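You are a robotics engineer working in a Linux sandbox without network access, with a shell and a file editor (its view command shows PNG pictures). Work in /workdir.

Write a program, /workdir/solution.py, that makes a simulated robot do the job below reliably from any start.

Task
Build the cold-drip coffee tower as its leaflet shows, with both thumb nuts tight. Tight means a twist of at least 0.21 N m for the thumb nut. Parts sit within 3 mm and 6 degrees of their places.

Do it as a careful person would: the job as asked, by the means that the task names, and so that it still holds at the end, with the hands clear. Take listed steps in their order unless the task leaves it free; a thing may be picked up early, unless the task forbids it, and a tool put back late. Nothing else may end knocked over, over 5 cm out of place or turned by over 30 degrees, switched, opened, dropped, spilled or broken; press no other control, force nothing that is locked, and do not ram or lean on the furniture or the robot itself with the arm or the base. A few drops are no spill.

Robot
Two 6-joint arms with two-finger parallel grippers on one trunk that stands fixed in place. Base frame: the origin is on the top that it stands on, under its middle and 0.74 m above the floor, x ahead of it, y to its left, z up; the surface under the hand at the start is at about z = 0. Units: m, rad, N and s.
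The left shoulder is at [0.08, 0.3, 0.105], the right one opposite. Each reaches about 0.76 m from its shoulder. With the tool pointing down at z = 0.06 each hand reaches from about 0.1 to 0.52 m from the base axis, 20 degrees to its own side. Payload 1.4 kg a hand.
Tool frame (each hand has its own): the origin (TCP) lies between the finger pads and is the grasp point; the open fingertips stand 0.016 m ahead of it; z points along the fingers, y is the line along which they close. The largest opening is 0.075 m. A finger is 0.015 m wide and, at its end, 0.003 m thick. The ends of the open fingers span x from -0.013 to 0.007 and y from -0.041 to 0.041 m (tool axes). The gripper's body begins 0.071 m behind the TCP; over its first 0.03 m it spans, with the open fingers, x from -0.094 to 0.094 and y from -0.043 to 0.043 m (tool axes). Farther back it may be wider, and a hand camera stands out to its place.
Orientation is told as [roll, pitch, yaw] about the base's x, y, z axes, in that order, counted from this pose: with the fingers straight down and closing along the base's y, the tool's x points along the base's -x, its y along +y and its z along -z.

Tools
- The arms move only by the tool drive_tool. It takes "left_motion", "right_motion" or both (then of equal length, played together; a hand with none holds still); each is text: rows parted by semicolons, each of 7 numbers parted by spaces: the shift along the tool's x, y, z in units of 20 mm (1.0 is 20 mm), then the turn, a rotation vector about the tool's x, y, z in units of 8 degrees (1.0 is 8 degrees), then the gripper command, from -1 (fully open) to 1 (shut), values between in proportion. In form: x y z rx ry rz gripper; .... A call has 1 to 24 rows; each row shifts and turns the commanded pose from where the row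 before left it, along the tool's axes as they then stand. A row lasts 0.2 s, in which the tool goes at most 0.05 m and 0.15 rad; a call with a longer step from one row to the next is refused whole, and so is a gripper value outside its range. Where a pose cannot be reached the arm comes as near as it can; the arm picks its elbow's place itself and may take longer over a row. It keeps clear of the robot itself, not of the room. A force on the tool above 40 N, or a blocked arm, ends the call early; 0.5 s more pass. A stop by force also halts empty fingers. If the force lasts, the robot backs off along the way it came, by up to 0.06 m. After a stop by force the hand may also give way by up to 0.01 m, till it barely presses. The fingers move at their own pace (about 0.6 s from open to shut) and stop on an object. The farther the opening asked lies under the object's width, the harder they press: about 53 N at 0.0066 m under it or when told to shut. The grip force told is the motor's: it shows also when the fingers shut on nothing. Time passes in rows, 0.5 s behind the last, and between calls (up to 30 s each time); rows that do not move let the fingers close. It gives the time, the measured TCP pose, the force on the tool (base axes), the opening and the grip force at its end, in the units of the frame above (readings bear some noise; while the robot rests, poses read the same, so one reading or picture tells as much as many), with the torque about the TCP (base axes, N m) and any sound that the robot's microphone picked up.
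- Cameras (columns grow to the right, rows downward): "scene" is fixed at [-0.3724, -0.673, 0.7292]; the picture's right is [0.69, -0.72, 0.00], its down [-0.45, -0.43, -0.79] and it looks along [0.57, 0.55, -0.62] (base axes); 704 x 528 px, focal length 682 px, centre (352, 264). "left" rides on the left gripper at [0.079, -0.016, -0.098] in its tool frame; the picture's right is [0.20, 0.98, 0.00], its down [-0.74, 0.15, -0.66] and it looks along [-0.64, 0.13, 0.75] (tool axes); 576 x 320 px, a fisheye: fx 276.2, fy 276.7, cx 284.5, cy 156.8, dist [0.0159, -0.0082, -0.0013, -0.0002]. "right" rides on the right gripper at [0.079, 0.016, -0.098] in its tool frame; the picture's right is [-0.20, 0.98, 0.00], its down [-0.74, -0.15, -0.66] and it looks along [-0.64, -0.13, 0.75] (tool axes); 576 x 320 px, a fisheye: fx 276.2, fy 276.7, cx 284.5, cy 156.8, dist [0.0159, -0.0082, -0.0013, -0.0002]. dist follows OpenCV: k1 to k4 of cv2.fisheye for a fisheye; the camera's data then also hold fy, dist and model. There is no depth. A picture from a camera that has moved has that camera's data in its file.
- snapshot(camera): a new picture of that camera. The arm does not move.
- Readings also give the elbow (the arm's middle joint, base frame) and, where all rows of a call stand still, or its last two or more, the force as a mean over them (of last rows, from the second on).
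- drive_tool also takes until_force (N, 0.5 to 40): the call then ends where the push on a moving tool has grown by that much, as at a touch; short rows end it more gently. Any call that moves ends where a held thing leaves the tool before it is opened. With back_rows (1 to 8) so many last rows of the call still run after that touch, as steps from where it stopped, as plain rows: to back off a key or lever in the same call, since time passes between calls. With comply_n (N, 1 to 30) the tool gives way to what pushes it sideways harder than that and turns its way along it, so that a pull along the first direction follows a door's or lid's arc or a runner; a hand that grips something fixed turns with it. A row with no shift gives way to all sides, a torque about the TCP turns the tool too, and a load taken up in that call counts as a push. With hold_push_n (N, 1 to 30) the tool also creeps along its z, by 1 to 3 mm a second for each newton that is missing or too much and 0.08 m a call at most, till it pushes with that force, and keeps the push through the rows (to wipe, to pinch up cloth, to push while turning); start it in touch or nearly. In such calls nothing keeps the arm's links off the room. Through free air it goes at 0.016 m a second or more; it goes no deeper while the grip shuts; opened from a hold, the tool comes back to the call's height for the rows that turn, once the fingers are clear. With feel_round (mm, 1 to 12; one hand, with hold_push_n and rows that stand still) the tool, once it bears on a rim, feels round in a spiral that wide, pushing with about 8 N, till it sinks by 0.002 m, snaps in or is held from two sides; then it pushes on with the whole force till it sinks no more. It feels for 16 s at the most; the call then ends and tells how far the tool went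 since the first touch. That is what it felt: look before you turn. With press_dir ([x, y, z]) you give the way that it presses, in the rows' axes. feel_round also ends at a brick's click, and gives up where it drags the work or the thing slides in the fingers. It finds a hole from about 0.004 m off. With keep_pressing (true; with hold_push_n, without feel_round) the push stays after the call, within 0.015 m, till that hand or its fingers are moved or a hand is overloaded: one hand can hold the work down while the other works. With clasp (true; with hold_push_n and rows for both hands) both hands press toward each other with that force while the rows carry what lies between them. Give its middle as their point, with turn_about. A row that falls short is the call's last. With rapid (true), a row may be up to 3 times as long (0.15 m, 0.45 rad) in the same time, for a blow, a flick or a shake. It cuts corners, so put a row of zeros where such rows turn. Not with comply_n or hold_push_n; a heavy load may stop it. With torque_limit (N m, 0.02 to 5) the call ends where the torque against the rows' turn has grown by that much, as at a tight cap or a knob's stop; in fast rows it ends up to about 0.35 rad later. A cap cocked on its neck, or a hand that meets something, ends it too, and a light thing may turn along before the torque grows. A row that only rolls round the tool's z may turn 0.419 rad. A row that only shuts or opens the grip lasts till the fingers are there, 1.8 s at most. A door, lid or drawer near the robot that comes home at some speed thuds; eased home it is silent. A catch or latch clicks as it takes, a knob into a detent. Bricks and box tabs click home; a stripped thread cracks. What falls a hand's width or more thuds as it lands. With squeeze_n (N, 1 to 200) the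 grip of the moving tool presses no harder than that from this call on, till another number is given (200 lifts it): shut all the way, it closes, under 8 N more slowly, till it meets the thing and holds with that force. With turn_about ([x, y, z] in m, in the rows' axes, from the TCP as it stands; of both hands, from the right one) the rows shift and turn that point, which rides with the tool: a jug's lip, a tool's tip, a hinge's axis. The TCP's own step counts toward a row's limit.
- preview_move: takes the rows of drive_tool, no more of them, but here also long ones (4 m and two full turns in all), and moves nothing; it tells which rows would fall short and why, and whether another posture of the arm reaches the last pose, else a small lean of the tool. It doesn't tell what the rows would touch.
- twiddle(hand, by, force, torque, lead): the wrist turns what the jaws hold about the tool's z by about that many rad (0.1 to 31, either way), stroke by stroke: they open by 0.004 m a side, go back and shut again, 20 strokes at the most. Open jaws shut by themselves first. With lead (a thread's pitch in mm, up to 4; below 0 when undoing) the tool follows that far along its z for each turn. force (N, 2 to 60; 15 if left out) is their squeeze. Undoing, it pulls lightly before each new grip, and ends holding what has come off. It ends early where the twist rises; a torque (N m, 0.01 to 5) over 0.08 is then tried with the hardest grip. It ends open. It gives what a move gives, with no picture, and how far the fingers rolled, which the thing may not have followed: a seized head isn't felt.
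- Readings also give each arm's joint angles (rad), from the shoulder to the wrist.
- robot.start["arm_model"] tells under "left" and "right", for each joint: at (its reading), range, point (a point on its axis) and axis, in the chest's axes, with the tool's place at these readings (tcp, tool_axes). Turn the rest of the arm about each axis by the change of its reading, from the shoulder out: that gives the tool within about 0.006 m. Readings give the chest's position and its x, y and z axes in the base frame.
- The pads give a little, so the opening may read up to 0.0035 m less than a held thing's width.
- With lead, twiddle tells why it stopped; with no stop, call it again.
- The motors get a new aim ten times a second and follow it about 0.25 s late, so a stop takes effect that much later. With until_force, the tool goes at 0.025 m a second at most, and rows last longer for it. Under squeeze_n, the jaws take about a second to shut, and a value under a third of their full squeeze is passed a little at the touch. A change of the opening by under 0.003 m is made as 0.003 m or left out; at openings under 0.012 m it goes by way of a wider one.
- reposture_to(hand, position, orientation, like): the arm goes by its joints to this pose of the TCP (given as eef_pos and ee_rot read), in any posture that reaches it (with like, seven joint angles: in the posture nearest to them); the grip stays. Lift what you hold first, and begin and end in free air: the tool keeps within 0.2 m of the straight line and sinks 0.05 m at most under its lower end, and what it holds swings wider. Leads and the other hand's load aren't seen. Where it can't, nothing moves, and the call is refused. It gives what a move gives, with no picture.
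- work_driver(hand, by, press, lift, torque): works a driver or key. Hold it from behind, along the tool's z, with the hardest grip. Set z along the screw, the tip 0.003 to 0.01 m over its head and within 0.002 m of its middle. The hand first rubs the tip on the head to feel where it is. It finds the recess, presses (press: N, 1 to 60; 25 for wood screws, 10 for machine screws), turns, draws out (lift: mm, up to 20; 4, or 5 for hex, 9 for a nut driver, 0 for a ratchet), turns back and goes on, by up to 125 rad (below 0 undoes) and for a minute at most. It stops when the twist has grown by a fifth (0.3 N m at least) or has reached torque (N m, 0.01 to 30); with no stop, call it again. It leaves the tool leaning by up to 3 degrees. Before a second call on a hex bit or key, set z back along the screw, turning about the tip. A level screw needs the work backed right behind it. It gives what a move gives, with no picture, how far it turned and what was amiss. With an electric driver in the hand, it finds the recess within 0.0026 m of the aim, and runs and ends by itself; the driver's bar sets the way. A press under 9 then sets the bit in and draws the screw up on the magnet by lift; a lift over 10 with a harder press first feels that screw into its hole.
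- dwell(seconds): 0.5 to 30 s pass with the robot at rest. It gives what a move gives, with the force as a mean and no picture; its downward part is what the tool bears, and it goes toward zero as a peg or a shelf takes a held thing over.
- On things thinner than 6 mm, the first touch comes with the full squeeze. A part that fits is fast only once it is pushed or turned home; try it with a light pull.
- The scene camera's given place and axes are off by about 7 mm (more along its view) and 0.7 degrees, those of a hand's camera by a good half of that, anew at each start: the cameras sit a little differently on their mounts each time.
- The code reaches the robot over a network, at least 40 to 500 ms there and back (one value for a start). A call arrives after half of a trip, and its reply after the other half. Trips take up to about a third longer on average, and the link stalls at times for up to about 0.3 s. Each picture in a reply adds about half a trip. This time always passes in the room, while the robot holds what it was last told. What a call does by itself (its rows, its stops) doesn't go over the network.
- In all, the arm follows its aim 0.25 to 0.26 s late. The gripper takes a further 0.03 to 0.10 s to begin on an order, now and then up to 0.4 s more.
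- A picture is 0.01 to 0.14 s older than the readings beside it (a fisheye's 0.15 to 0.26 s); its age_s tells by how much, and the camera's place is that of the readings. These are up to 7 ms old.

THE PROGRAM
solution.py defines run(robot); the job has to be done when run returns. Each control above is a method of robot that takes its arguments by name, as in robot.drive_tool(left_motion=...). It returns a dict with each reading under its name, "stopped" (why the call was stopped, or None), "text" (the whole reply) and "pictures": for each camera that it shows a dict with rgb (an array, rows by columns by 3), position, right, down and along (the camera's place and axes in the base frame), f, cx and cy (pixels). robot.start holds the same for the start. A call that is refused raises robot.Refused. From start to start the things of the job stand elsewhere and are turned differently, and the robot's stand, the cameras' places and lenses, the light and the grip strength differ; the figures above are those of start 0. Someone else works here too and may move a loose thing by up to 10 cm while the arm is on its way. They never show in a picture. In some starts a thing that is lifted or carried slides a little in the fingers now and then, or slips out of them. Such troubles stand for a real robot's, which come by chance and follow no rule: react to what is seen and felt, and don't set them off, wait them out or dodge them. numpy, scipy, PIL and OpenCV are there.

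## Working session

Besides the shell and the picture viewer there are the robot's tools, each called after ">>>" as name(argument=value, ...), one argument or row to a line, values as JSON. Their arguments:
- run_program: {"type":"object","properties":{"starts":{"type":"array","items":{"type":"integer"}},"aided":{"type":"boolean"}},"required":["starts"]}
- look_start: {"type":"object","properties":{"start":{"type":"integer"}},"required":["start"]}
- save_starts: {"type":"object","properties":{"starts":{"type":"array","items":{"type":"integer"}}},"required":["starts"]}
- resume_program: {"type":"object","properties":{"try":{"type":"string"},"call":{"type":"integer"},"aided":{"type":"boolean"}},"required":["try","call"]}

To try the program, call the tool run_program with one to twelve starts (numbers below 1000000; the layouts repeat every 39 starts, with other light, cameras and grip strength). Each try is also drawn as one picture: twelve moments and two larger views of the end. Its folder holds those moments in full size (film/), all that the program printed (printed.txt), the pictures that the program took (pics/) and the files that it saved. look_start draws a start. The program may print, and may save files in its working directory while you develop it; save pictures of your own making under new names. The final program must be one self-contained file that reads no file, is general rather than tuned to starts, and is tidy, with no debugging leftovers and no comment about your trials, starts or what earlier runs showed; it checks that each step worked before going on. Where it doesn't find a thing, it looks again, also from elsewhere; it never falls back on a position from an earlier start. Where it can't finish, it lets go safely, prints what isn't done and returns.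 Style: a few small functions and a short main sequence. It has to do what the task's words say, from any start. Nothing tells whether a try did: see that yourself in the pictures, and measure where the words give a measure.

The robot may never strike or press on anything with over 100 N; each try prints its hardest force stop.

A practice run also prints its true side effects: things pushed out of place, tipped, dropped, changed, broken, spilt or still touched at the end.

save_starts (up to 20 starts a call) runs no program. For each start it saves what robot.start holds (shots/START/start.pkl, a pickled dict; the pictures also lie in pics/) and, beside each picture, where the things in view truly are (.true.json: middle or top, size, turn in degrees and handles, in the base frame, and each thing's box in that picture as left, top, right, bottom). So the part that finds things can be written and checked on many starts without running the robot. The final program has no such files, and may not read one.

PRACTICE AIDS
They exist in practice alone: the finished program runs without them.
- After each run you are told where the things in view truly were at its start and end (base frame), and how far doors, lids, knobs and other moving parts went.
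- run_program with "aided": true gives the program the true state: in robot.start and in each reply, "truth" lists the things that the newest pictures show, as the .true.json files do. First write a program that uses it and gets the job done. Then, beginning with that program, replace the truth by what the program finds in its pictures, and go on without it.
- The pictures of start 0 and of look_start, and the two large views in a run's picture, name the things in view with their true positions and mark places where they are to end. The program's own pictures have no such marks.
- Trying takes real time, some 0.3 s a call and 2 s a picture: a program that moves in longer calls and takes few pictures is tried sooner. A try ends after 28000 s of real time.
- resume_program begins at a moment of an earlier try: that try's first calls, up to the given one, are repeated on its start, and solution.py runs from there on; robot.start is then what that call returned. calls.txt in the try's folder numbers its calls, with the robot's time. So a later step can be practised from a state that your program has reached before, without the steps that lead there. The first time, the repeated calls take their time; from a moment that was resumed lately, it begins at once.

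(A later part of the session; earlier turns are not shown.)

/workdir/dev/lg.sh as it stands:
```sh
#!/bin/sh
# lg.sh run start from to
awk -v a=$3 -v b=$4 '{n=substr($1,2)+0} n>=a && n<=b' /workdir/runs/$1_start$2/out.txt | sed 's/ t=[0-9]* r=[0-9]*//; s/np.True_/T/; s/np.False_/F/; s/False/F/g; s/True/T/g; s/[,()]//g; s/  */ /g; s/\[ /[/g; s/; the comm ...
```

```bash
cd /workdir && dev/lg.sh 022 199 920 1340 200
```

```text
[920] grip r 41.6 -> 41.5 0.1
[921] look r nut 88/0.57 err[-1.9 -1.2 -0.7] tilt 0.6/0 | at [75.5 0.1 205.9] lean [-0. 0.7] | base 0/0.00 err[-2.7 -0.6 -1. ] tilt 0.1/0 yaw -24.7/-24.0
[921] STROKE 4 firm z 205.86 w 0.0415 0.1 F [-1.4 -0.6 -1.0] M -0.01 before: nut [0.499 -0.193 0.223] -97.0 base [0.431 -0.162 0.12] -24.0 0 TW [65]
[922] DONE screw nut setbacks 0 err[-1.9 -1.2 -0.7] tilt 0.6/0 [75.5 0.1 205.9]
[922] CHECKPOINT 13 cpu 176 MB 323
[922] TAKE flask right cost 4.6 at [-0.5736 0. 48.8192] t 55
[923] grip r 75.0 -> 75.1 0.1
[925] look r flask 65/0.66 err[16.2 -4.9 -1.5] tilt 88.8/90
[927] look r flask 156/0.61 err[16.6 -4.3 -1.4] tilt 90.2/90
[928] slide miss [-0.9 1.9 -1.8] F [4.9 -1.4 1.6]
[930] creep 2 miss [[-0.6 0.2 -3.8]]
[931] look r flask 181/0.57 err[16.5 -4.3 -1.1] tilt 90.2/90
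[932] slide miss [-0.4 -0.7 1.1] F [-1.0 -1.4 2.3]
[932] creep 0 miss [[-0.4 -0.7 1.1]]
[933] look r flask 255/0.51 err[16.3 -4. -1. ] tilt 90.1/90
[934] grip r 0.0 -> 56.8 56.1
[935] slide miss [-4. 1.7 -6.5] F [-2.1 -0.1 -5.1]
[936] look r flask 260/0.49 err[16.6 -3.4 -0.3] tilt 88.7/91
[936] held off plan [1.7 -0.0 0.6 0.3 0.5 0.5]
[936] ENTER flask drop 0.0
[942] look rl flask 330/0.55 err[-3.5 -2. -20.6] tilt 1.8/178 | at [1.3 -1.7 206.5] lean [0.2 1.7] | base 129/0.83 err[-2.8 -2. -0.9] tilt 0.1/0 yaw -24.8/-24.0
[943] slide miss [-0.3 -2.1 -4.1] F [6.0 -1.3 1.1]
[945] creep 2 miss [[-0.1 -0.3 -0.9]]
[947] look rl flask 323/0.55 err[-2.8 -2.1 -20.6] tilt 0.3/180 | at [-0.3 0. 196.5] lean [0.2 -0.1] | base 129/0.83 err[-2.8 -2.1 -0.9] tilt 0.1/0 yaw -24.8/-24.0
[947] creep 0 miss [[-0.2 0.1 -1.0]]
[949] look rl flask 323/0.55 err[-2.8 -2.1 -20.7] tilt 0.3/180 | at [-0.4 0. 196.5] lean [0.2 -0. ] | base 129/0.84 err[-2.8 -2.1 -0.9] tilt 0.1/0 yaw -24.8/-24.0
[949] creep 0 miss [[-0.3 0.1 -1.0]]
[950] slide miss [-0. -0.9 2.3] F [5.3 -2.5 1.3]
[952] look rl flask 320/0.58 err[-2.9 -2.7 -20.2] tilt 0.2/180 | at [-0.1 -0.2 186. ] lean [-0.1 -0.2] | base 130/0.84 err[-2.6 -2.4 -1. ] tilt 0.1/0 yaw -24.9/-24.0
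[952] ENTERED T
[952] RELEASE off [0.2 -0.2 1.5 0.1 0.1 -0.1]
[953] grip r 75.0 -> 74.8 0.0
[956] look lr flask 259/0.56 err[-2.8 -2.4 -20.4] tilt 0.4/180 | at [-0.6 0.3 185.9] lean [0.2 -0.3] | base 192/0.84 err[-2.4 -2.6 -1.1] tilt 0.0/0 yaw -25.0/-24.0
[956] DONE mount flask setbacks 0 err[-2.8 -2.4 -20.4] tilt 0.4/180 [-0.6 0.3 185.9]
[956] CHECKPOINT 14 cpu 184 MB 323
[956] TAKE lid right cost 3.2 at [0. 7.0711 32.6569] t 45
[961] grip r 38.0 -> 38.0 0.1
[962] look r lid 146/0.47 err[-5.9 -0.7 0.2] tilt 0.4/0
[963] slide miss [2.9 -0.1 1.8] F [0.8 1.8 2.1]
[964] creep 1 miss [[1.0 -0.5 -0.2]]
[965] look r lid 141/0.44 err[-6.4 -1. 0. ] tilt 0.4/0
[966] slide miss [0.2 0.2 0.9] F [0.2 1.3 2.7]
[966] creep 0 miss [[0.2 0.2 0.9]]
[967] look r lid 176/0.40 err[-6.1 -1. 0.2] tilt 0.4/0
[968] grip r 0.0 -> 16.2 56.3
[969] slide miss [-1.1 0.6 -1.5] F [0.9 -0.1 -2.7]
[970] look r lid 163/0.51 err[-5.9 0. 1.1] tilt 0.6/0
[970] held off plan [0.6 -0.1 -0.6 0.0 -0.4 0.0]
[970] ENTER lid drop 0.0
[976] look rl lid 270/0.73 err[-3.2 -1.5 0.3] tilt 0.5/1 | at [-2.6 -0.6 286. ] lean [-0. -0.6] | base 29/0.83 err[-2.1 -2. -1.2] tilt 0.2/0 yaw -24.8/-24.0
[977] slide miss [-1. 2.5 17.5] F [3.6 0.2 7.6]
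[981] creep 4 miss [[8.2 5.9 18.5]]
[983] look rl lid 267/0.71 err[-1.9 -3.3 -0.1] tilt 6.7/7 | at [4.8 9.1 285.9] lean [-4.7 -5.1] | base 29/0.70 err[-6.1 -4.9 -1.3] tilt 0.2/3 yaw -24.7/-24.0 MISS shelf 5 89/0.19 MISS shelf 7 63/0.14 
[987] creep 4 miss [[9.8 5.6 18.8]]
[989] look rl lid 267/0.75 err[-2.2 -3. 0.1] tilt 9.7/10 | at [6.1 9.3 286.2] lean [-6.6 -7.4] | base 28/0.77 err[-6.2 -4.8 -1.4] tilt 0.3/3 yaw -24.7/-24.0 MISS shelf 12 85/0.16 MISS shelf 13 61/0.15
[993] creep 4 miss [[10.7 4.9 19.4]]
[994] slide miss [7.1 4.8 29.2] F [-4.6 -1.3 1.3]
[996] look rl lid 265/0.71 err[-2.3 -1.5 0. ] tilt 7.1/7 | at [0.6 -1.2 286.3] lean [-6.4 -6.9] | base 45/0.69 err[-2.1 -1.6 -1.5] tilt 2.5/3 yaw -24.6/-24.0
[997] slide miss [-1.1 0. 11.5] F [1.5 0.3 8.1]
[1001] look rl lid 234/0.76 err[-2.5 -1.2 0.1] tilt 10.2/10 | at [0.1 -2.3 286.4] lean [-8.9 -9.3] | base 109/0.84 err[-1.4 -1.2 -1.5] tilt 2.8/3 yaw -24.8/-24.0
[1002] slide miss [2.7 0.5 18.4] F [-4.8 -4.2 -2.3]
[1006] creep 4 miss [[0.8 -0.7 19.5]]
[1008] look rl lid 239/0.73 err[-2.5 -1.6 0. ] tilt 5.1/5 | at [0.8 -1.1 286.3] lean [-5.9 -5. ] | base 109/0.83 err[-1.8 -1.2 -1.5] tilt 2.9/3 yaw -24.8/-24.0
[1012] creep 4 miss [[12.2 4.9 21.3]]
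[1014] look rl lid 227/0.76 err[-2.4 -1.2 0.1] tilt 9.1/9 | at [8.3 8.3 289.2] lean [-8.7 -7.8] | base 107/0.83 err[-1.7 -1. -1.6] tilt 2.9/3 yaw -24.7/-24.0
[1018] creep 4 miss [[10.5 4.7 20.7]]
[1019] slide miss [4.4 0.9 29.6] F [-7.2 -1.4 2.4]
[1021] look rl lid 237/0.71 err[-1.9 -1.3 -0.1] tilt 3.9/4 | at [4.3 3.2 286.6] lean [-4.2 -5.7] | base 106/0.83 err[-1.3 -1.6 -1.6] tilt 3.2/3 yaw -24.7/-24.0
[1022] slide miss [-1.2 -0.7 11.7] F [0.8 1.7 9.9]
[1025] look rl lid 241/0.73 err[-2.4 -2.1 -0.3] tilt 6.6/7 | at [5.4 3.7 286.2] lean [-5.8 -7.5] | base 46/0.77 err[-2.7 -2.2 -1.3] tilt 3.0/3 yaw -24.8/-24.0
[1026] slide miss [3.2 1.1 16.2] F [-4.4 -3.1 -1.4]
[1030] creep 4 miss [[7.1 3.0 17.7]]
[1032] look rl lid 243/0.67 err[-2.2 -1.1 -0.9] tilt 3.5/3 | at [6.2 5.4 285.6] lean [-4.6 -4.4] | base 48/0.77 err[-2.8 -1.8 -1.4] tilt 3.0/3 yaw -24.9/-24.0
[1036] creep 4 miss [[8.4 3.6 18.8]]
[1038] look rl lid 239/0.71 err[-1.7 -1.4 -0.5] tilt 6.6/5 | at [6.9 6.7 286.2] lean [-6.8 -6.6] | base 47/0.77 err[-2.7 -1.7 -1.4] tilt 3.0/3 yaw -24.9/-24.0
[1042] creep 4 miss [[9.4 4.0 19.1]]
[1043] slide miss [7. 2.2 29.2] F [-4.4 -0.4 2.1]
[1045] look rl lid 255/0.72 err[-2.1 -1.8 -0.7] tilt 2.4/2 | at [7.1 7.9 285.9] lean [-3.3 -4.1] | base 49/0.75 err[-1.9 -1.9 -1.3] tilt 3.0/3 yaw -24.9/-24.0
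[1046] slide miss [-0.6 -0.1 11.3] F [1.0 2.4 9.1]
[1049] look rl lid 231/0.73 err[-2.1 -1.5 -0.2] tilt 5.3/5 | at [7.6 7.2 286.5] lean [-5. -6.8] | base 86/0.83 err[-1.8 -1.4 -1.3] tilt 3.2/3 yaw -24.8/-24.0
[1050] slide miss [7.6 1.5 16.3] F [-3.9 -2.6 -1.6]
[1054] creep 4 miss [[12.8 5.8 18.3]]
[1056] look rl lid 225/0.69 err[-2.3 -1.3 -0.3] tilt 4.8/4 | at [7.2 7.8 286.5] lean [-5.7 -5.4] | base 85/0.83 err[-2. -1.2 -1.4] tilt 3.3/3 yaw -24.7/-24.0
[1060] creep 4 miss [[13.8 5.8 19.2]]
[1062] look rl lid 226/0.65 err[-2.3 -1.1 -0.2] tilt 7.7/7 | at [7.6 8.5 286.8] lean [-7.8 -7.4] | base 84/0.84 err[-3. -1.2 -1.4] tilt 3.3/3 yaw -24.7/-24.0
[1066] creep 4 miss [[14.0 6.1 19.8]]
[1067] slide miss [12.1 4.3 29. ] F [-4.5 0.6 3.3]
[1069] look rl lid 230/0.73 err[-2. -2. -0.5] tilt 3.6/3 | at [8.2 8.1 286.6] lean [-4.1 -5.8] | base 85/0.83 err[-2.5 -1.2 -1.6] tilt 3.5/3 yaw -24.5/-24.0
[1070] slide miss [3.2 0.9 13.5] F [2.0 1.2 9.9]
[1074] look rl lid 269/0.75 err[-2.5 -1.9 -0.5] tilt 7.3/7 | at [12.5 11.5 287.3] lean [-6.3 -8.2] | base 29/0.84 err[-2.5 -1.3 -1.1] tilt 3.1/3 yaw -24.9/-24.0
[1075] slide miss [11.2 0.8 16.4] F [-2.9 -2.6 -1.0]
[1079] creep 4 miss [[15.5 6.2 19.0]]
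[1081] look rl lid 263/0.71 err[-2.5 -0.8 0.1] tilt 6.2/6 | at [9.9 12. 286.9] lean [-6.6 -6.1] | base 29/0.84 err[-2.5 -1.8 -1.1] tilt 3.1/3 yaw -24.8/-24.0
[1085] creep 4 miss [[15.7 7.0 19.4]]
[1087] look rl lid 259/0.74 err[-2.9 -1.5 -0.6] tilt 9.2/9 | at [9.6 13.6 287.3] lean [-8.7 -8.2] | base 29/0.84 err[-2.6 -1.6 -1.1] tilt 3.0/3 yaw -24.9/-24.0
[1091] creep 4 miss [[15.7 6.5 19.7]]
[1092] slide miss [13.5 4.9 28.8] F [-4.9 -0.5 2.2]
[1094] look rl lid 260/0.73 err[-2.3 -1.8 -0.4] tilt 4.4/4 | at [10.1 13.6 286.3] lean [-4.2 -5.9] | base 28/0.84 err[-2.5 -1.1 -1.1] tilt 2.8/3 yaw -25.1/-24.0
[1095] slide miss [19. 15.7 9.6] F [2.6 2.4 9.1]
[1098] look rl lid 241/0.70 err[-2. -1.7 0.3] tilt 10.0/10 MISS flask 8 146/0.15
[1099] slide miss [14.5 9.3 16.7] F [-1.1 1.5 1.5]
[1103] creep 4 miss [[16.6 10.5 18.6]]
[1105] look rl lid 254/0.74 err[-2.5 -2.4 -0.8] tilt 9.1/9 | at [11.4 15.7 285.9] lean [-4.9 -8. ] | base 49/0.79 err[-2.9 -1.1 -0.9] tilt 0.5/0 yaw -25.2/-24.0 MISS flask 7 138/0.26
[1109] creep 4 miss [[17.4 10.2 19.2]]
[1111] look rl lid 254/0.73 err[-2.7 -2.2 -0.4] tilt 12.2/12 | at [12. 15.2 286.5] lean [-7.4 -10. ] | base 46/0.82 err[-3.7 -2.1 -0.9] tilt 0.5/0 yaw -25.1/-24.0 MISS flask 4 138/0.29
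[1115] creep 4 miss [[17.3 9.1 19.7]]
[1116] slide miss [13.8 8.3 28.9] F [-2.7 -1.2 3.2]
[1118] look rl lid 252/0.73 err[-2.9 -2.4 0.1] tilt 7.0/7 | at [12.5 13.8 285.7] lean [-5.7 -4.8] | base 47/0.83 err[-3.8 -1.9 -0.8] tilt 0.5/0 yaw -24.9/-24.0 MISS flask 7 133/0.21
[1119] slide miss [14.7 13.4 10.9] F [2.6 1.0 9.6]
[1122] look rl lid 245/0.73 err[-3. -1.1 0. ] tilt 11.9/12 MISS flask 12 132/0.18
[1123] slide miss [10. 3.6 16.4] F [-3.6 -0.2 0.0]
[1127] creep 4 miss [[17.3 8.4 17.8]]
[1129] look rl lid 245/0.75 err[-3. -2.8 -1.2] tilt 6.8/7 | at [14.3 15.5 285.6] lean [-5.8 -7. ] | base 49/0.75 err[-2.2 -2.3 -1.1] tilt 2.3/3 yaw -24.8/-24.0 MISS flask 8 129/0.30
[1133] creep 4 miss [[17.4 6.5 18.4]]
[1135] look rl lid 243/0.75 err[-2.8 -2.5 -0.4] tilt 9.9/10 | at [15.1 15.1 286.4] lean [-8. -9.3] | base 49/0.74 err[-3.1 -2.3 -1.1] tilt 2.4/3 yaw -24.9/-24.0 MISS flask 9 130/0.23
[1139] creep 4 miss [[17.6 5.6 18.9]]
[1140] slide miss [14.2 5.9 28.6] F [-3.1 -1.3 2.8]
[1142] look rl lid 240/0.71 err[-3.3 -1.6 -0.5] tilt 5.4/5 | at [15.4 14.3 286.3] lean [-6.5 -4.4] | base 49/0.80 err[-3. -2.3 -1.2] tilt 2.7/3 yaw -24.7/-24.0 MISS flask 11 127/0.23
[1143] slide miss [16.9 15.3 8.5] F [2.7 3.2 9.2]
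[1147] look rl lid 250/0.67 err[-2.4 -2.7 0.7] tilt 7.5/7 MISS flask 13 142/0.22
[1148] slide miss [22.5 9. 15.4] F [1.9 1.3 7.7]
[1152] creep 4 miss [[20.5 6.2 19.9]]
[1154] look rl lid 248/0.69 err[-2.4 -1.3 -0.1] tilt 9.8/9 | at [12.8 12.1 287.1] lean [-7. -7.7] | base 65/0.81 err[-3. -1.4 -1.3] tilt 0.7/0 yaw -24.6/-24.0 MISS flask 14 129/0.24
[1158] creep 4 miss [[16.9 4.1 20.8]]
[1160] look rl lid 248/0.69 err[-3.1 -2.1 0.4] tilt 12.0/12 | at [10.2 8.3 287.6] lean [-8.8 -8.9] | base 65/0.80 err[-2.9 -1.6 -1.3] tilt 0.7/0 yaw -24.7/-24.0 MISS flask 13 129/0.25
[1164] creep 4 miss [[17.3 4.8 20.5]]
[1165] slide miss [17.8 7. 29. ] F [-1.8 -1.1 2.2]
[1167] look rl lid 251/0.69 err[-2.4 -1.2 -0.3] tilt 7.4/7 | at [13.6 13.9 285.7] lean [-6.3 -4.7] | base 64/0.82 err[-3.1 -1.8 -1.2] tilt 0.5/0 yaw -24.8/-24.0 MISS flask 9 131/0.30
[1168] slide miss [13.1 11.3 9.5] F [2.1 1.8 8.6]
[1168] ENTERED F
[1168] SET DOWN
[1173] look r lid 156/0.55 err[-3.1 0.7 1.4] tilt 4.7/5 MISS flask 9 14/0.25
[1174] slide miss [-7.1 -15.6 2.1] F [-11.4 3.2 18.1]
[1174] RELEASE off [-19.9 -1.7 1.5 -1.4 5.2 0.2]
[1175] grip r 38.0 -> 38.3 0.1
[1178] look lr lid 130/0.09 err[7. 16.2 -1.4] tilt 3.5/0 MISS flask 8 19/0.31 MISS lid 13 130/0.09
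[1178] LOSE lid 12.569447283970124 np.int64130 np.float640.09288190895037345 err[7. 16.2 -1.4] tilt 3.5/0
[1178] PRINT Setback at the lid: the lid is not where it was. 
[1178] RECOVER 1
[1180] grip r 4.0 -> 4.6 0.1
[1230] STOCK lost [] board 0.73? ; leaflet 0.58 ; base 0.81 err[-3.1 -0.4 -0.1] tilt 0.1/0 yaw -24.6/-24.0; shelf 0.66 err[-3.1 -0.6 -0. ] tilt 0.1/0 yaw -25.0/155.0; shelf 0.75 err[-2.6 0. -0.2] tilt
[1230] TAKE lid right cost 3.6 at [-6.5274 -3.7686 32.019 ] t 50
[1231] grip r 38.0 -> 38.6 0.0
[1234] look r lid 138/0.59 err[-3.8 1.3 0.1] tilt 0.1/0 MISS flask 8 0/0.00
[1235] slide miss [-3.2 1. -5. ] F [1.7 -4.5 1.4]
[1237] creep 2 miss [[-0.7 -1.0 0.3]]
[1238] look r lid 145/0.59 err[-3.7 1.2 0. ] tilt 0.0/0 MISS flask 8 0/0.00
[1239] slide miss [-2.1 0.3 -2. ] F [0.3 -3.0 3.0]
[1242] creep 3 miss [[-0.5 -0.5 -0.5]]
[1243] look r lid 164/0.42 err[-3.6 1. 0.1] tilt 0.1/0 MISS flask 8 0/0.00
[1244] grip r 0.0 -> 16.5 56.0
[1245] slide miss [-4.4 1.9 -0.7] F [-0.5 -1.3 -3.6]
[1246] look r lid 149/0.48 err[-4.4 0.3 1. ] tilt 0.5/1 MISS flask 8 0/0.00
[1246] held off plan [-0.8 -0.0 -1.1 0.1 -0.9 -0.0]
[1246] ENTER lid drop 0.0
[1252] look rl lid 262/0.70 err[-2.6 -1.3 0.4] tilt 0.8/1 | at [6.3 5.9 285. ] lean [-0.5 -0.8] | base 30/0.84 err[-2.9 -0.9 -0.1] tilt 0.1/0 yaw -24.7/-24.0 MISS flask 14 141/0.18
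[1253] slide miss [6.9 2.5 15.4] F [5.2 -0.3 7.9]
[1257] creep 4 miss [[13.3 7.5 13.4]]
[1259] look rl lid 259/0.45 err[-3.5 -1.1 -0. ] tilt 6.6/13 | at [9.8 13.7 279.7] lean [-4.7 -4.8] | base 32/0.73 err[-6.9 -4.8 -0.1] tilt 0.1/3 yaw -24.7/-24.0 MISS shelf 8 71/0.13 MISS shelf 5 44/0.
[1263] creep 4 miss [[10.1 2.8 6.8]]
[1265] look rl lid 250/0.25 err[-7.1 -5.7 -1.4] tilt 6.8/28 | at [8. 3.1 272.3] lean [-5.3 -4.5] | base 30/0.73 err[-6.5 -4.7 -0.1] tilt 0.2/3 yaw -24.7/-24.0 MISS flask 20 120/0.21
[1269] creep 4 miss [[7.5 0.2 6.0]]
[1270] slide miss [3.7 5.2 15.6] F [-2.9 -0.6 -1.2]
[1272] look rl lid 224/0.52 err[-3.4 -3.4 -0.7] tilt 24.0/25 | at [7.2 11.7 273.3] lean [-14.9 -18.9] | base 30/0.75 err[-6.1 -4.2 -0. ] tilt 0.9/3 yaw -23.8/-24.0 MISS flask 26 122/0.18
[1273] # drive_tool ['heard: thud']
[1273] slide miss [-6.4 0.1 -2.4] F [-2.9 -0.3 -4.5]
[1277] look rl lid 205/0.74 err[-2.8 -1.3 0.5] tilt 23.0/23 | at [0.6 14.3 272.3] lean [-13.2 -18.4] | base 0/0.00 err[-3.2 -2.3 -0.1] tilt 0.4/0 yaw -24.9/-24.0 MISS flask 34 115/0.15
[1277] PRINT Setback at the lid: a pose is out of reach. 
[1277] RECOVER 2
[1278] SET DOWN
[1282] look r lid 142/0.73 err[-2.5 -0.1 -0.4] tilt 2.5/2 MISS flask 34 0/0.00
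[1283] slide miss [-16.5 -6. 1.2] F [-4.1 -0.7 13.6]
[1283] RELEASE off [-19.2 -2.6 0.1 -0.7 3.0 1.2]
[1284] grip r 38.0 -> 38.0 0.0
[1287] look lr lid 130/0.08 err[16. 5.3 -0.4] tilt 0.1/0 MISS flask 34 0/0.00 MISS lid 13 130/0.08
[1287] LOSE lid 13.356495152632458 np.int64130 np.float640.08304381059209426 err[16. 5.3 -0.4] tilt 0.1/0
[1287] PRINT Setback at the lid: the lid is not where it was. 
[1287] RECOVER 3
[1289] grip r 4.0 -> 4.3 0.1
[1337] LOSE flask 33.94612875638879 np.int64368 np.float640.1335195304139036 err[-139.5 -121.6 202.4] tilt 0.5/32
[1337] STOCK lost ['flask'] board 0.75? ; leaflet 0.41 ; base 0.77 err[-3.1 -0.8 -0.2] tilt 0.0/0 yaw -24.7/-24.0; shelf 0.67 err[-3.3 -0.8 -0.2] tilt 0.1/0 yaw -25.2/155.0; shelf 0.74 err[-3.4 -1.4 -
[1337] PRINT Setback at the lid: the flask is not in sight. 
[1337] RECOVER 4
```

```bash
cd /workdir && cat src/i_work.py
```

```text
# ---------------------------------------------------------------- taking and putting

# Doubts in mm and degrees: of a part in the fingers, in the tool's axes, and of the tower after a touch.
GRIPPED, SLIPPED, JOGGED = (1.5, .3, 1.5, .5, 2, .5), (1.5, .1, 1.5, .2, 2, .2), (1.5, 1.5, .2, .4, .4, .8)
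# Where a part is offered to its seat, one try after the other: in mm along the holding camera's view, and across it.
TRIES = [(0, 0), (0, 0), (2, 0), (-2, 0), (0, 2), (0, -2), (4, 0), (-4, 0)]


def park(rig, arm):
    """Takes an arm out of the way; the other one first, if that blocks it."""
    try:
        rig.travel(arm, mirrored(arm, PARK), None if arm.held else SHUT)
    except Trouble:
        for each in rig.other(arm), arm:
            rig.travel(each, mirrored(each, PARK), None if each.held else SHUT)


def shows(rig, thing):
    """Whether the last pictures showed a thing; as glare can hide its edges, less will do after each setback."""
    return rig.support[thing][1] > .29 / (1 + rig.setbacks / 2)


def confirm(rig, *needed):
    """Makes sure that the last pictures showed the needed things, and that no other keeps failing to show."""
    for thing in rig.loose():
        if thing in needed and rig.support[thing][0] > 50 and not shows(rig, thing) or thing.missed > (40 if thing.holder else 14):
            rig.lose(thing)
            raise Trouble('the %s is not where it was' % thing.kind)


def track(rig, thing, pivot, *arms):
    """Looks at a part that may have slid up or down, or swung about the y axis of a pivot."""
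    def catch(views):
        scene = [each for each in rig.things + rig.fixed if each is not thing]
        best = Guess(thing.kind, thing.pose, views, scene)
        if best.views and best.clarity < .5:
            swings = pivot @ spin(1, np.array([0, -.2, .2, -.4, .4])) @ inv(pivot) @ thing.pose
            tries = [Guess(thing.kind, shift(z=z) @ pose, views, scene) for z in np.arange(-.042, .03, .007) for pose in swings]
            tries = [guess for guess in tries if guess.clarity > max(.47, best.clarity + .1) and guess.area > .8 * best.area]
            best = max([best] + tries, key=lambda guess: guess.clarity)
        if best.clarity > .4 and abs(carry(best.thing.pose, thing.points) - carry(thing.pose, thing.points))[:, 2].mean() > .003:
            thing.local = thing.local @ inv(thing.pose) @ best.thing.pose
            rig.loosen(thing, 1.5, fresh=True)

    rig.look(*arms, first=catch)


def inspect(rig, thing):
    """Settles the pose of a part that was not seen clearly, with close pictures from several sides."""
    arm, views = rig.arms[int(thing.centre[1] < 0)], []
    for heading in np.arange(4) * np.pi / 4:
        with suppress(Trouble):
            park(rig, rig.other(arm))
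            rig.travel(arm, vantage(rig, arm, [thing.centre], across=spin(2, heading)[:3, 0], slope=.7), SHUT)
            views.append(rig.snap(arm))
            rig.absorb(views[-1:])
    for view in views:
        view.locate()
    scene = [each for each in rig.things + rig.fixed if each is not thing]
    best = polished(Guess(thing.kind, thing.pose, views, scene), scene, rig.rng)
    if best.support < .3:
        rig.lose(thing)
        raise Trouble('the %s is not where it was' % thing.kind)
    thing.local, thing.unclear = best.thing.pose, False
    if thing.kind == 'nut' and abs(thing.pose[2, 2]) > .8:
        thing.local = max(thing.pose, flipped(thing), key=lambda pose: bore_shade(views, pose) + .15 * pose[2, 2])
    rig.loosen(thing, 1, fresh=True)


def gripping(arm):
    return abs(arm.width + .001 - arm.grasp.width) < .004


def feel(rig, arm):
    """Makes sure that a held part is still between the fingers."""
    if not gripping(arm):
        thing = arm.held
        rig.lose(thing)
        raise Trouble('the %s is not between the fingers' % thing.kind)


def watch(rig, arm, *others):
    """Measures how a part sits in the fingers; gives how far it has slid since it was taken."""
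    feel(rig, arm)
    rig.doubt(arm.held, SLIPPED, inv(arm.held.local))
    track(rig, arm.held, arm.pose, arm, *others)
    step = step_of(arm.held.local @ arm.grasp.pose)
    return np.hypot(norm(step[:3]), .03 * norm(step[3:]))


def fitting(kind):
    """The points of a part, in its own frame, that have to meet the tower exactly."""
    return np.array([[-.075, 0, 0], [.075, 0, 0]] if kind == 'shelf' else [[0, 0, .01 * (kind == 'flask')]])


def threaded(rig, thing):
    x, y, z = carry(inv(rig.one('base').pose) @ thing.pose, fitting(thing.kind)).T
    return ((np.hypot(abs(x) - .075, y) < .005) & (z < .215)).any()


def reach(rig, grasp, opening):
    """Brings the open fingers round a part, looking again on the way; gives its pose in them once they are shut."""
    _, arm, thing, pose, _ = grasp
    park(rig, rig.other(arm))
    high = solve(arm.stand, backed(thing.pose @ pose, .11))
    if rig.space(arm, [opening])(high) > .012:
        rig.travel(arm, high, opening)
        rig.look(arm)
        confirm(rig)
    rig.travel(arm, solve(arm.stand, backed(thing.pose @ pose, .05)), opening)
    rig.loosen(thing, 1)
    for distance, tolerance in (.04, .002), (0, .001):
        rig.look(arm)
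        confirm(rig, thing)
        goal = backed(thing.pose @ pose, distance)
        rig.slide(arm, goal, pace=.6)
        rig.creep(arm, goal, [goal[:3, 3]], tolerance)
    if norm((arm.pose - goal)[:3, 3]) > .005:
        raise Trouble('the hand does not get to the %s' % thing.kind)
    rig.look(arm)
    confirm(rig, thing)
    return nudge(step_of(inv(arm.pose) @ thing.pose @ pose) * [1, 0, 1, 0, 1, 0]) @ inv(pose)


def take(rig, grasp):
    """Grips a part and, unless it is on a rod, lifts it and makes sure that it is well held."""
    arm, thing, gripped = grasp.arm, grasp.thing, reach(rig, grasp, spread(grasp.width))
    rig.grip(arm, 0, squeeze_n=200)
    thing.rested, arm.held, arm.grasp, thing.holder, thing.local = thing.pose, thing, grasp, arm, gripped
    rig.doubt(thing, GRIPPED, inv(thing.local), fresh=True)
    feel(rig, arm)
    if not threaded(rig, thing):
        rig.slide(arm, shift(z=.035) @ arm.pose, pace=.6, free=False)
    if watch(rig, arm) > .009 or not shows(rig, thing):
        with suppress(Stopped):
            rig.slide(arm, thing.rested @ inv(gripped), pace=.5, free=False, until_force=12)
        release(rig, arm, thing.rested)
        raise Trouble('the %s slid in the fingers' % thing.kind)


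def release(rig, arm, pose):
    """Opens the fingers, draws them back and looks whether the part has come to rest in this pose."""
    thing, pivot = arm.held, arm.pose
    rig.grip(arm, spread(arm.grasp.width))
    arm.held, thing.holder, thing.local, thing.missed = None, None, pose, 0
    rig.loosen(thing, 1.2, fresh=True)
    rig.doubt(rig.one('base'), JOGGED)
    rig.retreat(arm, .045)
    track(rig, thing, pivot, *rig.arms)
    confirm(rig, thing)


def way_down(rig, arm, seat):
    """The cost of putting the held part in a seat, the best turn about its axis, and how far above it to let go."""
    spins, width = turns(seat.kind), arm.grasp.width
    costs, drops = put_costs(lone_space(rig, arm, width, spread(width)), seat.pose @ spins @ inv(arm.held.local), seat)
    return costs.min(), spins[costs.argmin()], drops[costs.argmin()]


def set_down(rig, arm, seats=()):
    """Puts the held part on the board: in one of some seats, or else wherever there is room."""
    thing, as_held = arm.held, nudge(step_of(arm.held.pose) * [0, 0, 0, 1, 1, 1])
    for ways in attitudes(thing.kind)[:1], attitudes(thing.kind), [as_held]:
        seats = [*seats, *sorted(free_seats(rig, thing, ways), key=lambda seat: norm(seat.centre - thing.centre))]
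    for seat in seats:
        cost, turn, _ = way_down(rig, arm, seat)
        if cost < np.inf:
            park(rig, rig.other(arm))
            rig.travel(arm, solve(arm.stand, seat.above(.02) @ seat.pose @ turn @ inv(thing.local)))
            watch(rig, arm)
            rig.slide(arm, seat.above(-.001) @ seat.pose @ turn @ inv(thing.local), pace=.4, free=False)
            return release(rig, arm, seat.pose @ turn)
    raise Cramped('no place to set the %s down' % thing.kind)


def enter(rig, arm, seat, turn, drop):
    """Lines the held part up over its seat, with the other camera watching; tells whether it went in."""
    thing, watcher, base, spots = arm.held, rig.other(arm), seat.holder, fitting(seat.kind)
    entry, aside = max(seat.rim - .011, drop), shift()

    def part(height):
        return aside @ seat.above(height) @ seat.pose @ turn

    def tool(height):
        return part(height) @ inv(thing.local)

    def miss():
        off = carry(inv(part(entry)) @ thing.pose, spots) - spots
        return norm(off[:, :2], axis=1).max(), off[:, 2].max()

    sweep = [tool(seat.rim + .02), tool(seat.rim), tool((seat.rim + drop) / 2), tool(drop), backed(tool(drop), .045)]
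    sweep = [each for q in solve(arm.stand, np.array(sweep)) if np.isfinite(q).all() for each in arm.things(q, OPEN)]
    rig.travel(arm, solve(arm.stand, tool(seat.rim + .02)))
    sight = thing.centre - (arm.pose @ arm.camera)[:3, 3]
    facing = spin(2, np.arctan2(sight[1], sight[0]))[:2, :2]
    for offset in TRIES:
        aside = shift(*facing @ offset * MM)
        rig.travel(watcher, vantage(rig, watcher, carry(part(seat.rim), spots), sweep, sight))
        sight = thing.centre - (watcher.pose @ watcher.camera)[:3, 3]
        if watch(rig, arm, watcher) > .016 or not shows(rig, thing):
            return False
        confirm(rig, base)
        rig.slide(arm, tool(seat.rim + .005), pace=.5)
        for tolerance in .001, .0007:
            rig.creep(arm, tool(seat.rim + .003), carry(part(seat.rim + .003), spots), tolerance)
            rig.look(arm, watcher)
        rig.creep(arm, tool(seat.rim + .003), carry(part(seat.rim + .003), spots), .0018)
        rig.slide(arm, tool(entry - (.005 if seat.kind == 'nut' else .001)), pace=.3, free=False)
        rig.doubt(base, JOGGED)
        watch(rig, arm, watcher)
        beside, above = miss()
        if beside < .003 and above < max(.3 * (seat.rim - entry), .0015):
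            thing.local = inv(arm.pose) @ inv(aside) @ thing.pose
            return True
        rig.slide(arm, seat.above(seat.rim + .012 - entry - above) @ arm.pose, pace=.5, free=False)
        rig.doubt(base, JOGGED)
    return False


def put(rig, arm, seat):
    """Puts the held part in its seat in the tower, or back on the board if it does not go in."""
    thing = arm.held
    cost, turn, drop = way_down(rig, arm, seat)
    if threaded(rig, thing):
        turn = max(turns(seat.kind), key=lambda turn: np.trace(inv(thing.pose) @ seat.pose @ turn))
    elif cost == np.inf or not enter(rig, arm, seat, turn, drop):
        set_down(rig, arm)
        raise Trouble('the %s did not go in' % thing.kind)
    low = seat.above(max(drop, .001)) @ seat.pose @ turn
    if (inv(low) @ thing.pose)[2, 3] > .002:
        rig.slide(arm, low @ inv(thing.local), pace=.8, free=False)
        rig.doubt(seat.holder, JOGGED)
        watch(rig, arm, rig.other(arm))
        if not threaded(rig, thing):
            rig.creep(arm, low @ inv(thing.local), [low[:3, 3]], .0008)
    release(rig, arm, seat.pose @ turn)


def sits(thing, seat, play=.002):
    """Whether a part is in a seat; a nut may be anywhere on the thread."""
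    local = inv(seat.pose) @ thing.pose
    x, y, z = (carry(local, fitting(seat.kind)) - fitting(seat.kind) * np.sign(local[0, 0]) ** [1, 0, 0]).T
    return thing.kind == seat.kind and np.hypot(x, y).max() < play + .0006 and local[2, 2] > np.cos(5 * DEG) and (
        -.0095 < z[0] < .003 if seat.kind == 'nut' else abs(z).max() < play)


def mount(rig, step):
    """Makes one try at getting a part into its seat; gives the part if it is there."""
    seat = seat_of(rig, step)
    parts = [thing for thing in rig.things if thing.kind == step.kind and thing.holder is not seat.holder]
    if not any(arm.held for arm in rig.arms) and not any(sits(thing, seat) for thing in parts):
        parts = [thing for thing in parts if threaded(rig, thing)] or parts
        for thing in parts:
            if thing.unclear:
                inspect(rig, thing)
        grasp = best_grasps(rig, parts, seat)[0]
        if grasp.cost == np.inf:
            grasp, stopover = detour(rig, parts, seat)
            take(rig, grasp)
            return set_down(rig, grasp.arm, [stopover])
        take(rig, grasp)
    for arm in rig.arms:
        if arm.held:
            put(rig, arm, seat)
    for thing in parts:
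        if sits(thing, seat):
            rig.fasten(thing, seat.holder)
            return thing
    raise Trouble('the %s does not sit right' % step.kind)
```

```bash
cd /workdir && cat src/b_shapes.py src/g_find.py
```

```text
# Each thing has its origin under its middle, and z along its axis.
SHAPES = {
    'table': [box('table', (-200, 640), (-700, 700), (-30, 0))],
    'board': [box('blue', (-164, 164), (-429.3, 429.3), (9.9, 10)), box('table', (-165, 165), (-430, 430), (0, 9.9))]
             + [box('vague', (42, 112), ys, (10, 32)) for ys in ((-229, -216), (-172, -159))]
             + [box('vague', xs, (-216, -172), (10, 32)) for xs in ((42, 55), (99, 112))]
             + [box('vague', (x - 3, x + 3), (y - 3, y + 3), (10, 22)) for x in (-100, -35) for y in (-170, -230)],
    'base': [box('vague', (-99, 99), (-54.2, 54.2), (0, 7)),
             box('wood', (-100, 100), (-55, 55), (6, 25), 1.5 * (1 - np.eye(3))), Round('vague', 36.5, 24, 28, 30)]
            + [Round('brass', *part, x=x) for x in (-75, 75) for part in ((4, 25, 216.5), (3, 216.5, 219))],
    'carafe': [Round('glass', 29, 0, 66, 27), Round('glass', 27.5, 0, 3), Round('orange', 29.6, 45.5, 59.5, 28.9)],
    'tube': [Round('dark', 9, 0, 80, 4.5)],
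    'shelf': [Round('wood', 36, 0, 10, 21.5)] + [box('wood', xs, (-14, 14), (0, 10), 3.5 * np.eye(3)[:2]) for xs in ((-90, -28), (28, 90))],
    'grounds': [Round('glass', 20, 0, 16), Round('glass', 26, 16, 54, 24)],
    'strainer': [Round('steel', 21.5, 0, 3), Round('steel', 21.7, 3, 45.5, 19.5)],
    'flask': [Round('brass', 2.5, 0, 4), Round('brass', 7, 4, 10.5), Round('glass', 20, 10.5, 20.5), Round('glass', 29, 20.5, 78.5, 27)],
    'lid': [Round('orange', 25, 0, 7.3), Round('wood', 29, 7.3, 14), Round('brass', 9, 14, 28), Round('brass', 7, 28, 30)],
    'nut': [Round('brass', 8, 0, 4, 4), Round('brass', 13.8, 4, 14, 4)],
    'leaflet': [Hull('paper', [(x, y, z) for x, z in ((-97, 0), (-97, 12), (25, 265), (50, 265), (97, 0)) for y in (-210, 210)])],
    'foot': [box('vague', (-42, 42), (-104, 104), (0, 22)), Round('vague', 48, 22, 140)],
    'mast': [Round('vague', 52, 0, 110), Round('vague', 35, 110, 900)],
}


def finger(side, opening):
    """The tip and the root of a finger, from cuts across it: z, least x and thickness."""
    cuts = [(16, -9, 3), (-22, -40, 13), (-60, -94, 27)]
    return [Hull('dark', [(x, side * (opening / 2 + y), z) for z, back, thick in pair
                          for x in (7, back) for y in (0, thick)]) for pair in zip(cuts, cuts[1:])]


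@lru_cache(None)
def hand(side, opening):
    """The solids of a gripper in its tool frame, for an opening in mm."""
    eye = -18 * side
    stalk = [(x, y + dy, z + dz) for x, y, z in ((-15, 0, -125), (88, eye, -113)) for dy in (-6, 6) for dz in (-6, 6)]
    return finger(1, opening) + finger(-1, opening) + [
        box('dark', (-96, 9), (-43, 43), (-88, -60)), box('dark', (-97, -17), (-28, 28), (-112, -88)),
        Round('dark', 31, -200, -88, x=-44), Hull('dark', stalk),
        box('dark', (76, 102), (eye - 13, eye + 13), (-124, -98))]


def limb(joint, start, end, radius):
    """A link as a rod between two points (x, z) of a joint's frame, in mm."""
    dx, dz = np.subtract(end, start)
    return joint, shift(start[0] * MM, 0, start[1] * MM) @ spin(1, np.arctan2(dx, dz)), Round('dark', radius, -25, np.hypot(dx, dz) + 25)


LIMBS = [limb(1, (0, 0), (0, 264), 45), limb(2, (0, 0), (-60, 50), 45), limb(2, (-60, 50), (-60, 245), 40),
         limb(3, (0, 0), (-50, 70), 40), limb(3, (-65, 74), (0, 74), 35)]


# ---------------------------------------------------------------- finding things

FIXTURES = ('board', 'leaflet')
# How a loose thing may rest: the tilts of its axis, and whether that tilt is free to change.
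ATTITUDES = [([0], 0), ([.2, .4, .8], 1), ([np.pi / 2], 0), ([np.pi], 0), ([2.5], 1)]
POSTURES = {'board': 1, 'leaflet': 1, 'base': 2, 'shelf': 2, 'tube': 3, 'lid': 5}


class Votes:
    """For each cell of the space over the table, the share of the views that show each material there."""
    LOW, HIGH = np.array([0, -.7, -.016]), np.array([.68, .76, .104])

    def __init__(self, views, known, cell):
        self.cell, self.shape = cell, ((self.HIGH - self.LOW) / cell).round().astype(int)
        self.shares, depths = np.zeros((self.shape.prod(), len(TINTS)), np.uint8), []
        coarse = np.mgrid[2:320:4, 2:576:4][::-1].reshape(2, -1).T
        for view in views:
            depth = np.where(view.inside(coarse), view.cast(known + view.limbs, view.rays(coarse))[0], 0)
            depths.append(ndimage.minimum_filter(depth.reshape(80, 144), 3))
        for first in range(0, len(self.shares), 20000):
            cells = self.places(np.arange(first, min(first + 20000, len(self.shares))))
            sums, counts = np.zeros((len(cells), len(TINTS)), int), np.zeros((len(cells), 1))
            for view, depth in zip(views, depths):
                column, row = view.pixels(cells).round().astype(int).T
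                seen = np.flatnonzero((column >= 0) & (column < 576) & (row >= 0) & (row < 320))
                seen = seen[norm(cells[seen] - view.pose[:3, 3], axis=1) < depth[row[seen] // 4, column[seen] // 4]]
                sums[seen] += view.materials[row[seen], column[seen]]
                counts[seen] += 1
            self.shares[first:first + 20000] = sums / np.maximum(counts + .5, 2.5)

    def places(self, numbers):
        return np.transpose(np.unravel_index(numbers, self.shape)) * self.cell + self.LOW

    def mismatch(self, poses, points, colours, expected):
        """How little the votes around each pose follow those that a thing would get: 0 fully, 1 not at all."""
        cells = np.clip(((carry(poses, points) - self.LOW) / self.cell + .5).astype(int), 0, self.shape - 1)
        shares = self.shares[np.ravel_multi_index(np.moveaxis(cells, -1, 0), self.shape), colours] / 255
        pattern = (expected - expected.mean()) / expected.std()
        return 1 - shares @ pattern / len(pattern) / np.hypot(shares.std(-1), .1)


@lru_cache(None)
def template(kind, lean):
    """Points in and around a leaning thing, counted from its middle, each with a colour and the votes that it would get."""
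    thing, rng, axes = Thing(kind, shift()), np.random.default_rng(0), spin(1, lean)[:3, :3]
    points = thing.points[rng.integers(len(thing.points), size=9000)]
    points = points + rng.normal(0, {'board': (.06, .06, .004), 'leaflet': .04, 'base': .02}.get(kind, .012), points.shape)
    heights = points @ axes[2] - (thing.points @ axes[2]).min()
    points = points[(heights > -.012) & (heights < .09)]
    shares = np.zeros((len(points), len(COLOURS) + 1))
    for heading, tilt in zip(np.arange(24) * 2.4, np.linspace(.3, 1.1, 24)):
        sight = pointing(np.sin(heading) if kind == 'leaflet' else heading, tilt)[:3, 2] @ axes
        eye = thing.middle - sight * (3 if kind == 'board' else .4)
        shares[np.arange(len(points)), thing.meet(eye, unit(points - eye))[1]] += 1 / 24
    weights = shares[:, :len(TINTS)].mean(0)
    colours = rng.choice(len(TINTS), len(points), p=unit(weights ** .35 * (weights > .08 * weights.max())) ** 2)
    expected = shares[np.arange(len(points)), colours]
    chosen = rng.choice(len(points), 500, replace=False, p=unit(.3 + abs(expected - .4)) ** 2)
    return points[chosen] - thing.middle, colours[chosen], expected[chosen]


def distinct(poses, costs, count, gap):
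    """The numbers of cheap poses that differ in place or in the way they point, with not too many in one place."""
    costs, chosen = costs.copy(), []
    while len(chosen) < count and costs.min() < np.inf:
        chosen.append(costs.argmin())
        turned, away = norm(poses[:, :3, 2:] - poses[chosen[-1], :3, 2:], axis=1).T * [[2], [1 / gap]]
        costs += np.where(np.hypot(turned, away) < 1, np.inf, (away < 4) * .6 / count)
    return chosen


def guesses(votes, kind, tilts, free, rng):
    """The likeliest poses of a kind of thing in one attitude, found by climbing from random ones."""
    thing, (points, colours, expected) = Thing(kind, shift()), template(kind, tilts[0] * (tilts[0] > 1))
    count, size, main = 6000, norm(points, axis=1).mean(), np.bincount(colours, expected).argmax()
    seeds = votes.places(np.flatnonzero(votes.shares[:, main] > 100))
    if not len(seeds):
        return []
    yaws, rolls = rng.uniform(-np.pi, np.pi, (2, count)) * (.02 if kind in FIXTURES else 1)
    poses = shift(*seeds[rng.integers(len(seeds), size=count)].T) @ spin(2, yaws) @ spin(1, rng.choice(tilts, count)) @ spin(2, rolls * (tilts[0] < 1))
    poses = poses @ shift(*-rng.choice(points[(colours == main) & (expected > .6)], count).T)
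    lowest = poses[:, 2, 3] + (poses[:, 2, :3] @ (thing.points[::1 + len(thing.points) // 80] - thing.middle).T).min(1)
    poses[:, 2, 3] += rng.choice([0] if kind in FIXTURES else [0, .01, .01, .035], count) - lowest
    costs = np.concatenate([votes.mismatch(some, points[:200], colours[:200], expected[:200]) for some in np.split(poses, 12)])
    for keep, rounds, reach in (200, 14, .3), (50, 25, .15), (20, 40, .06):
        poses = poses[distinct(poses, costs, keep, .3 * size)]
        costs = votes.mismatch(poses, points, colours, expected)
        for _ in range(rounds):
            steps = rng.normal(0, reach, (len(poses), 6)) * (rng.random((len(poses), 6)) < .5)
            tried = nudge(steps * ([size, size, 0, 0, 0, .03] if kind in FIXTURES else [size, size, .02, free, free, 1]))
            tried[:, :3, :3], tried[:, :3, 3] = tried[:, :3, :3] @ poses[:, :3, :3], tried[:, :3, 3] + poses[:, :3, 3]
            new = votes.mismatch(tried, points, colours, expected)
            poses[new < costs], costs = tried[new < costs], np.minimum(new, costs)
    return [(costs[i], poses[i] @ shift(*-thing.middle)) for i in distinct(poses, costs, 7, .5 * size)]


def showing(views, thing, scene):
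    """The nearest views in which a thing is mostly in sight."""
    def share(view):
        points = carry(inv(view.pose) @ view.pose_of(thing), thing.points[::1 + len(thing.points) // 40])
        free = view.cast(scene + view.limbs, unit(points))[0] > norm(points, axis=1) - .01
        return (free & view.inside(view.pixels(carry(view.pose, points)))).mean()

    views = sorted(views, key=lambda view: norm(view.pose[:3, 3] - thing.centre))
    return list(islice((view for view in views if share(view) > (.2 if thing.kind in FIXTURES else .45)), 9))


def explained(views, thing, scene):
    """By how much area, on average over the views, a thing makes the pictures look more as they do."""
    gains = [0]
    for view in views:
        spots = view.pixels(carry(view.pose_of(thing), thing.points))
        low, high = np.clip([spots.min(0), spots.max(0) + 1], 0, [576, 320]).astype(int)
        stride = 1 + int(np.prod(high - low) ** .5 / 50)
        pixels = np.mgrid[low[0]:high[0]:stride, low[1]:high[1]:stride].reshape(2, -1).T
        rays = view.rays(pixels)
        (reach, _, colour), (behind, _, usual) = view.cast([thing], rays), view.cast(scene + view.limbs, rays)
        shown = (reach < behind + .002) & view.inside(pixels)
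        likely = np.c_[view.materials[pixels[shown, 1], pixels[shown, 0]] / 255, np.full(shown.sum(), .2)]
        rows = np.arange(len(likely))
        gains.append((likely[rows, colour[shown]] - likely[rows, usual[shown]]) @ (reach[shown] * stride / view.focal[0]) ** 2)
    return sum(gains) / (len(views) + .5)


def plausible(thing, scene):
    """1 for a thing that rests upright on others; less if it hovers, sinks into them or is upside down, and 0 inside them."""
    gap = min(other.distance(carry(thing.pose, thing.points)).min() for other in scene)
    return (.3 + .7 * np.exp(-(gap / .0045) ** 4)) * (.7 if thing.pose[2, 2] < -.2 else 1) * (gap > -.015)


class Guess:
    """A thing fitted alone to the views, starting from a pose, with a score for how well it accounts for them."""

    def __init__(self, kind, pose, views, scene, level=False):
        self.thing = thing = Thing(kind, pose)
        self.views, self.support, self.clarity = showing(views, thing, scene), 0, 0
        spread = [8, 8, .1, .01, .01, 1.5] if kind in FIXTURES else [3, 3, .2, .05, .05, 5] if level else [3, 3, 3, 5, 5, 5]
        root = adjoint(shift(*thing.middle)) * np.multiply(spread, [MM] * 3 + [DEG] * 3)
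        if self.views:
            count, coloured, sharp = fit(self.views, [thing], scene, [], root @ root.T, 4)[1][thing]
            self.support = coloured * count / (count + 20) * (1.12 if level else 1)
            self.clarity = (coloured + sharp) / 2 * count / (count + 20)
        self.rate(scene)

    def rate(self, scene):
        self.area = explained(self.views, self.thing, scene)
        self.score = self.support * self.area * plausible(self.thing, scene)


def levelled(thing, scene):
    """The pose of a nearly upright thing when it stands level on what is under its middle."""
    x, y, z = thing.centre
    heights = [z - other.meet(carry(inv(other.pose), np.array([[x, y, z]]))[0], -other.pose[2:3, :3])[0][0] for other in scene]
    return shift(x, y, max(0, *heights)) @ spin(2, np.arctan2(thing.pose[1, 0], thing.pose[0, 0])) @ shift(*-thing.middle * [1, 1, 0])


def flipped(thing):
    """A thing's pose with its bulkiest part the other way up."""
    bulk = shift(*max(thing.solids, key=lambda solid: len(solid.points)).ball[0])
    return thing.pose @ bulk @ spin(0, np.pi) @ inv(bulk)


def bore_shade(views, pose):
    """How much darker than its rim the upper mouth of a nut's bore shows; its outline is alike either way up."""
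    rings = spin(2, np.arange(12) * np.pi / 6)[:, :3, 0] * np.array([.003, .006])[:, None, None] + [0, 0, .014 * (pose[2, 2] > 0)]
    reds = [ndimage.map_coordinates(view.rgb[..., 0] + 8., view.pixels(carry(pose, np.vstack(rings))).T[::-1], order=1, mode='nearest')
            for view in views]
    return np.diff(np.log(reds).reshape(-1, 2, 12).mean((0, 2)))[0]


def polished(best, scene, rng):
    """The best of a guess and of fits that start near it."""
    kind, middle = best.thing.kind, shift(*best.thing.middle)
    tries, lean = {'board': (12, 0), 'leaflet': (12, 0), 'nut': (36, .6)}.get(kind, (7, .12))
    for axis in np.eye(3)[[0, 1, 0]] if kind in FIXTURES else ():
        row = [Guess(kind, shift(*axis * way) @ best.thing.pose, best.views, scene) for way in np.arange(-.09, .1, .015) if best.support < .52]
        best = max([best] + row, key=lambda guess: guess.score)
    for _ in range(tries):
        if best.support > .72:
            break
        step = rng.normal(0, [.002, .002, .002, lean, lean, .05] if lean else [.015, .015, 0, 0, 0, .03])
        best = max(best, Guess(kind, best.thing.pose @ middle @ nudge(step) @ inv(middle), best.views, scene), key=lambda guess: guess.score)
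    if best.thing.pose[2, 2] < (.8 if kind == 'nut' else -.2):
        best = max(best, Guess(kind, flipped(best.thing), best.views, scene), key=lambda guess: guess.score)
    if best.thing.pose[2, 2] > .85:
        best = max(best, Guess(kind, levelled(best.thing, scene), best.views, scene, True), key=lambda guess: guess.score)
    return best


def haunts(rig, thing):
    """Where a thing that has gone missing may be: where it was last seen, where it stood before, and in the tower."""
    poses = [] if thing.rested is None else [thing.pose, thing.rested]
    for step in STEPS:
        if poses and step.kind == thing.kind and rig.one('base') in rig.things:
            poses += [rig.one('base').pose @ shift(step.x * MM, 0, z * MM) for z in range(int(step.seat), int(step.rim) + 7, 6)]
    return poses


def find(rig, views, kinds, need):
    """Looks in the views for the lost things of some kinds; tells whether any showed with the needed support."""
    for view in views:
        view.locate()
    scene, wanted, count = rig.things + rig.fixed, [thing for thing in rig.lost if thing.kind in kinds], len(rig.lost)
    cell = .008 if all(thing.kind in ('base', *FIXTURES) for thing in wanted) else .0045
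    votes = Votes(views, [thing for thing in scene if thing.kind not in ('table', 'board')], cell)
    options = [Guess(thing.kind, pose, views, scene) for thing in wanted for pose in haunts(rig, thing)]
    for kind in sorted({thing.kind for thing in wanted}):
        found = [guess for attitude in ATTITUDES[:POSTURES.get(kind, 4)] for guess in guesses(votes, kind, *attitude, rig.rng)]
        options += [Guess(kind, pose, views, scene) for cost, pose in found if cost < min(cost for cost, _ in found) + .27]
    while options:
        best = max(options, key=lambda guess: guess.score)
        options = [guess for guess in options if guess is not best and (guess.thing.kind != best.thing.kind or guess.thing.kind not in FIXTURES)]
        best = polished(best, scene, rig.rng) if best.support > .17 and best.score > 0 else best
        rig.guesses = getattr(rig, 'guesses', []) + [best]  # DEV
        if best.support > need and best.score > 0:
            thing = next(thing for thing in rig.lost if thing.kind == best.thing.kind)
            either = best.thing.pose @ spin(2, np.array([0, np.pi]))
            thing.local = thing.rested = max(either, key=lambda pose: np.trace(inv(thing.pose) @ pose))
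            thing.unclear = best.support < .52 or thing.pose[2, 2] < -.2 or thing.kind == 'nut'
            best.thing = thing  # DEV
            rig.lost.remove(thing)
            rig.doubt(thing, (8, 8, .1, .01, .01, 1)) if thing.kind in FIXTURES else rig.loosen(thing, 1.5)
            scene = rig.things + rig.fixed
            options = [guess for guess in options if any(guess.thing.kind == other.kind for other in rig.lost)]
            for guess in options:
                if norm(guess.thing.centre - thing.centre) < .2:
                    guess.rate(scene)
    return len(rig.lost) < count
```

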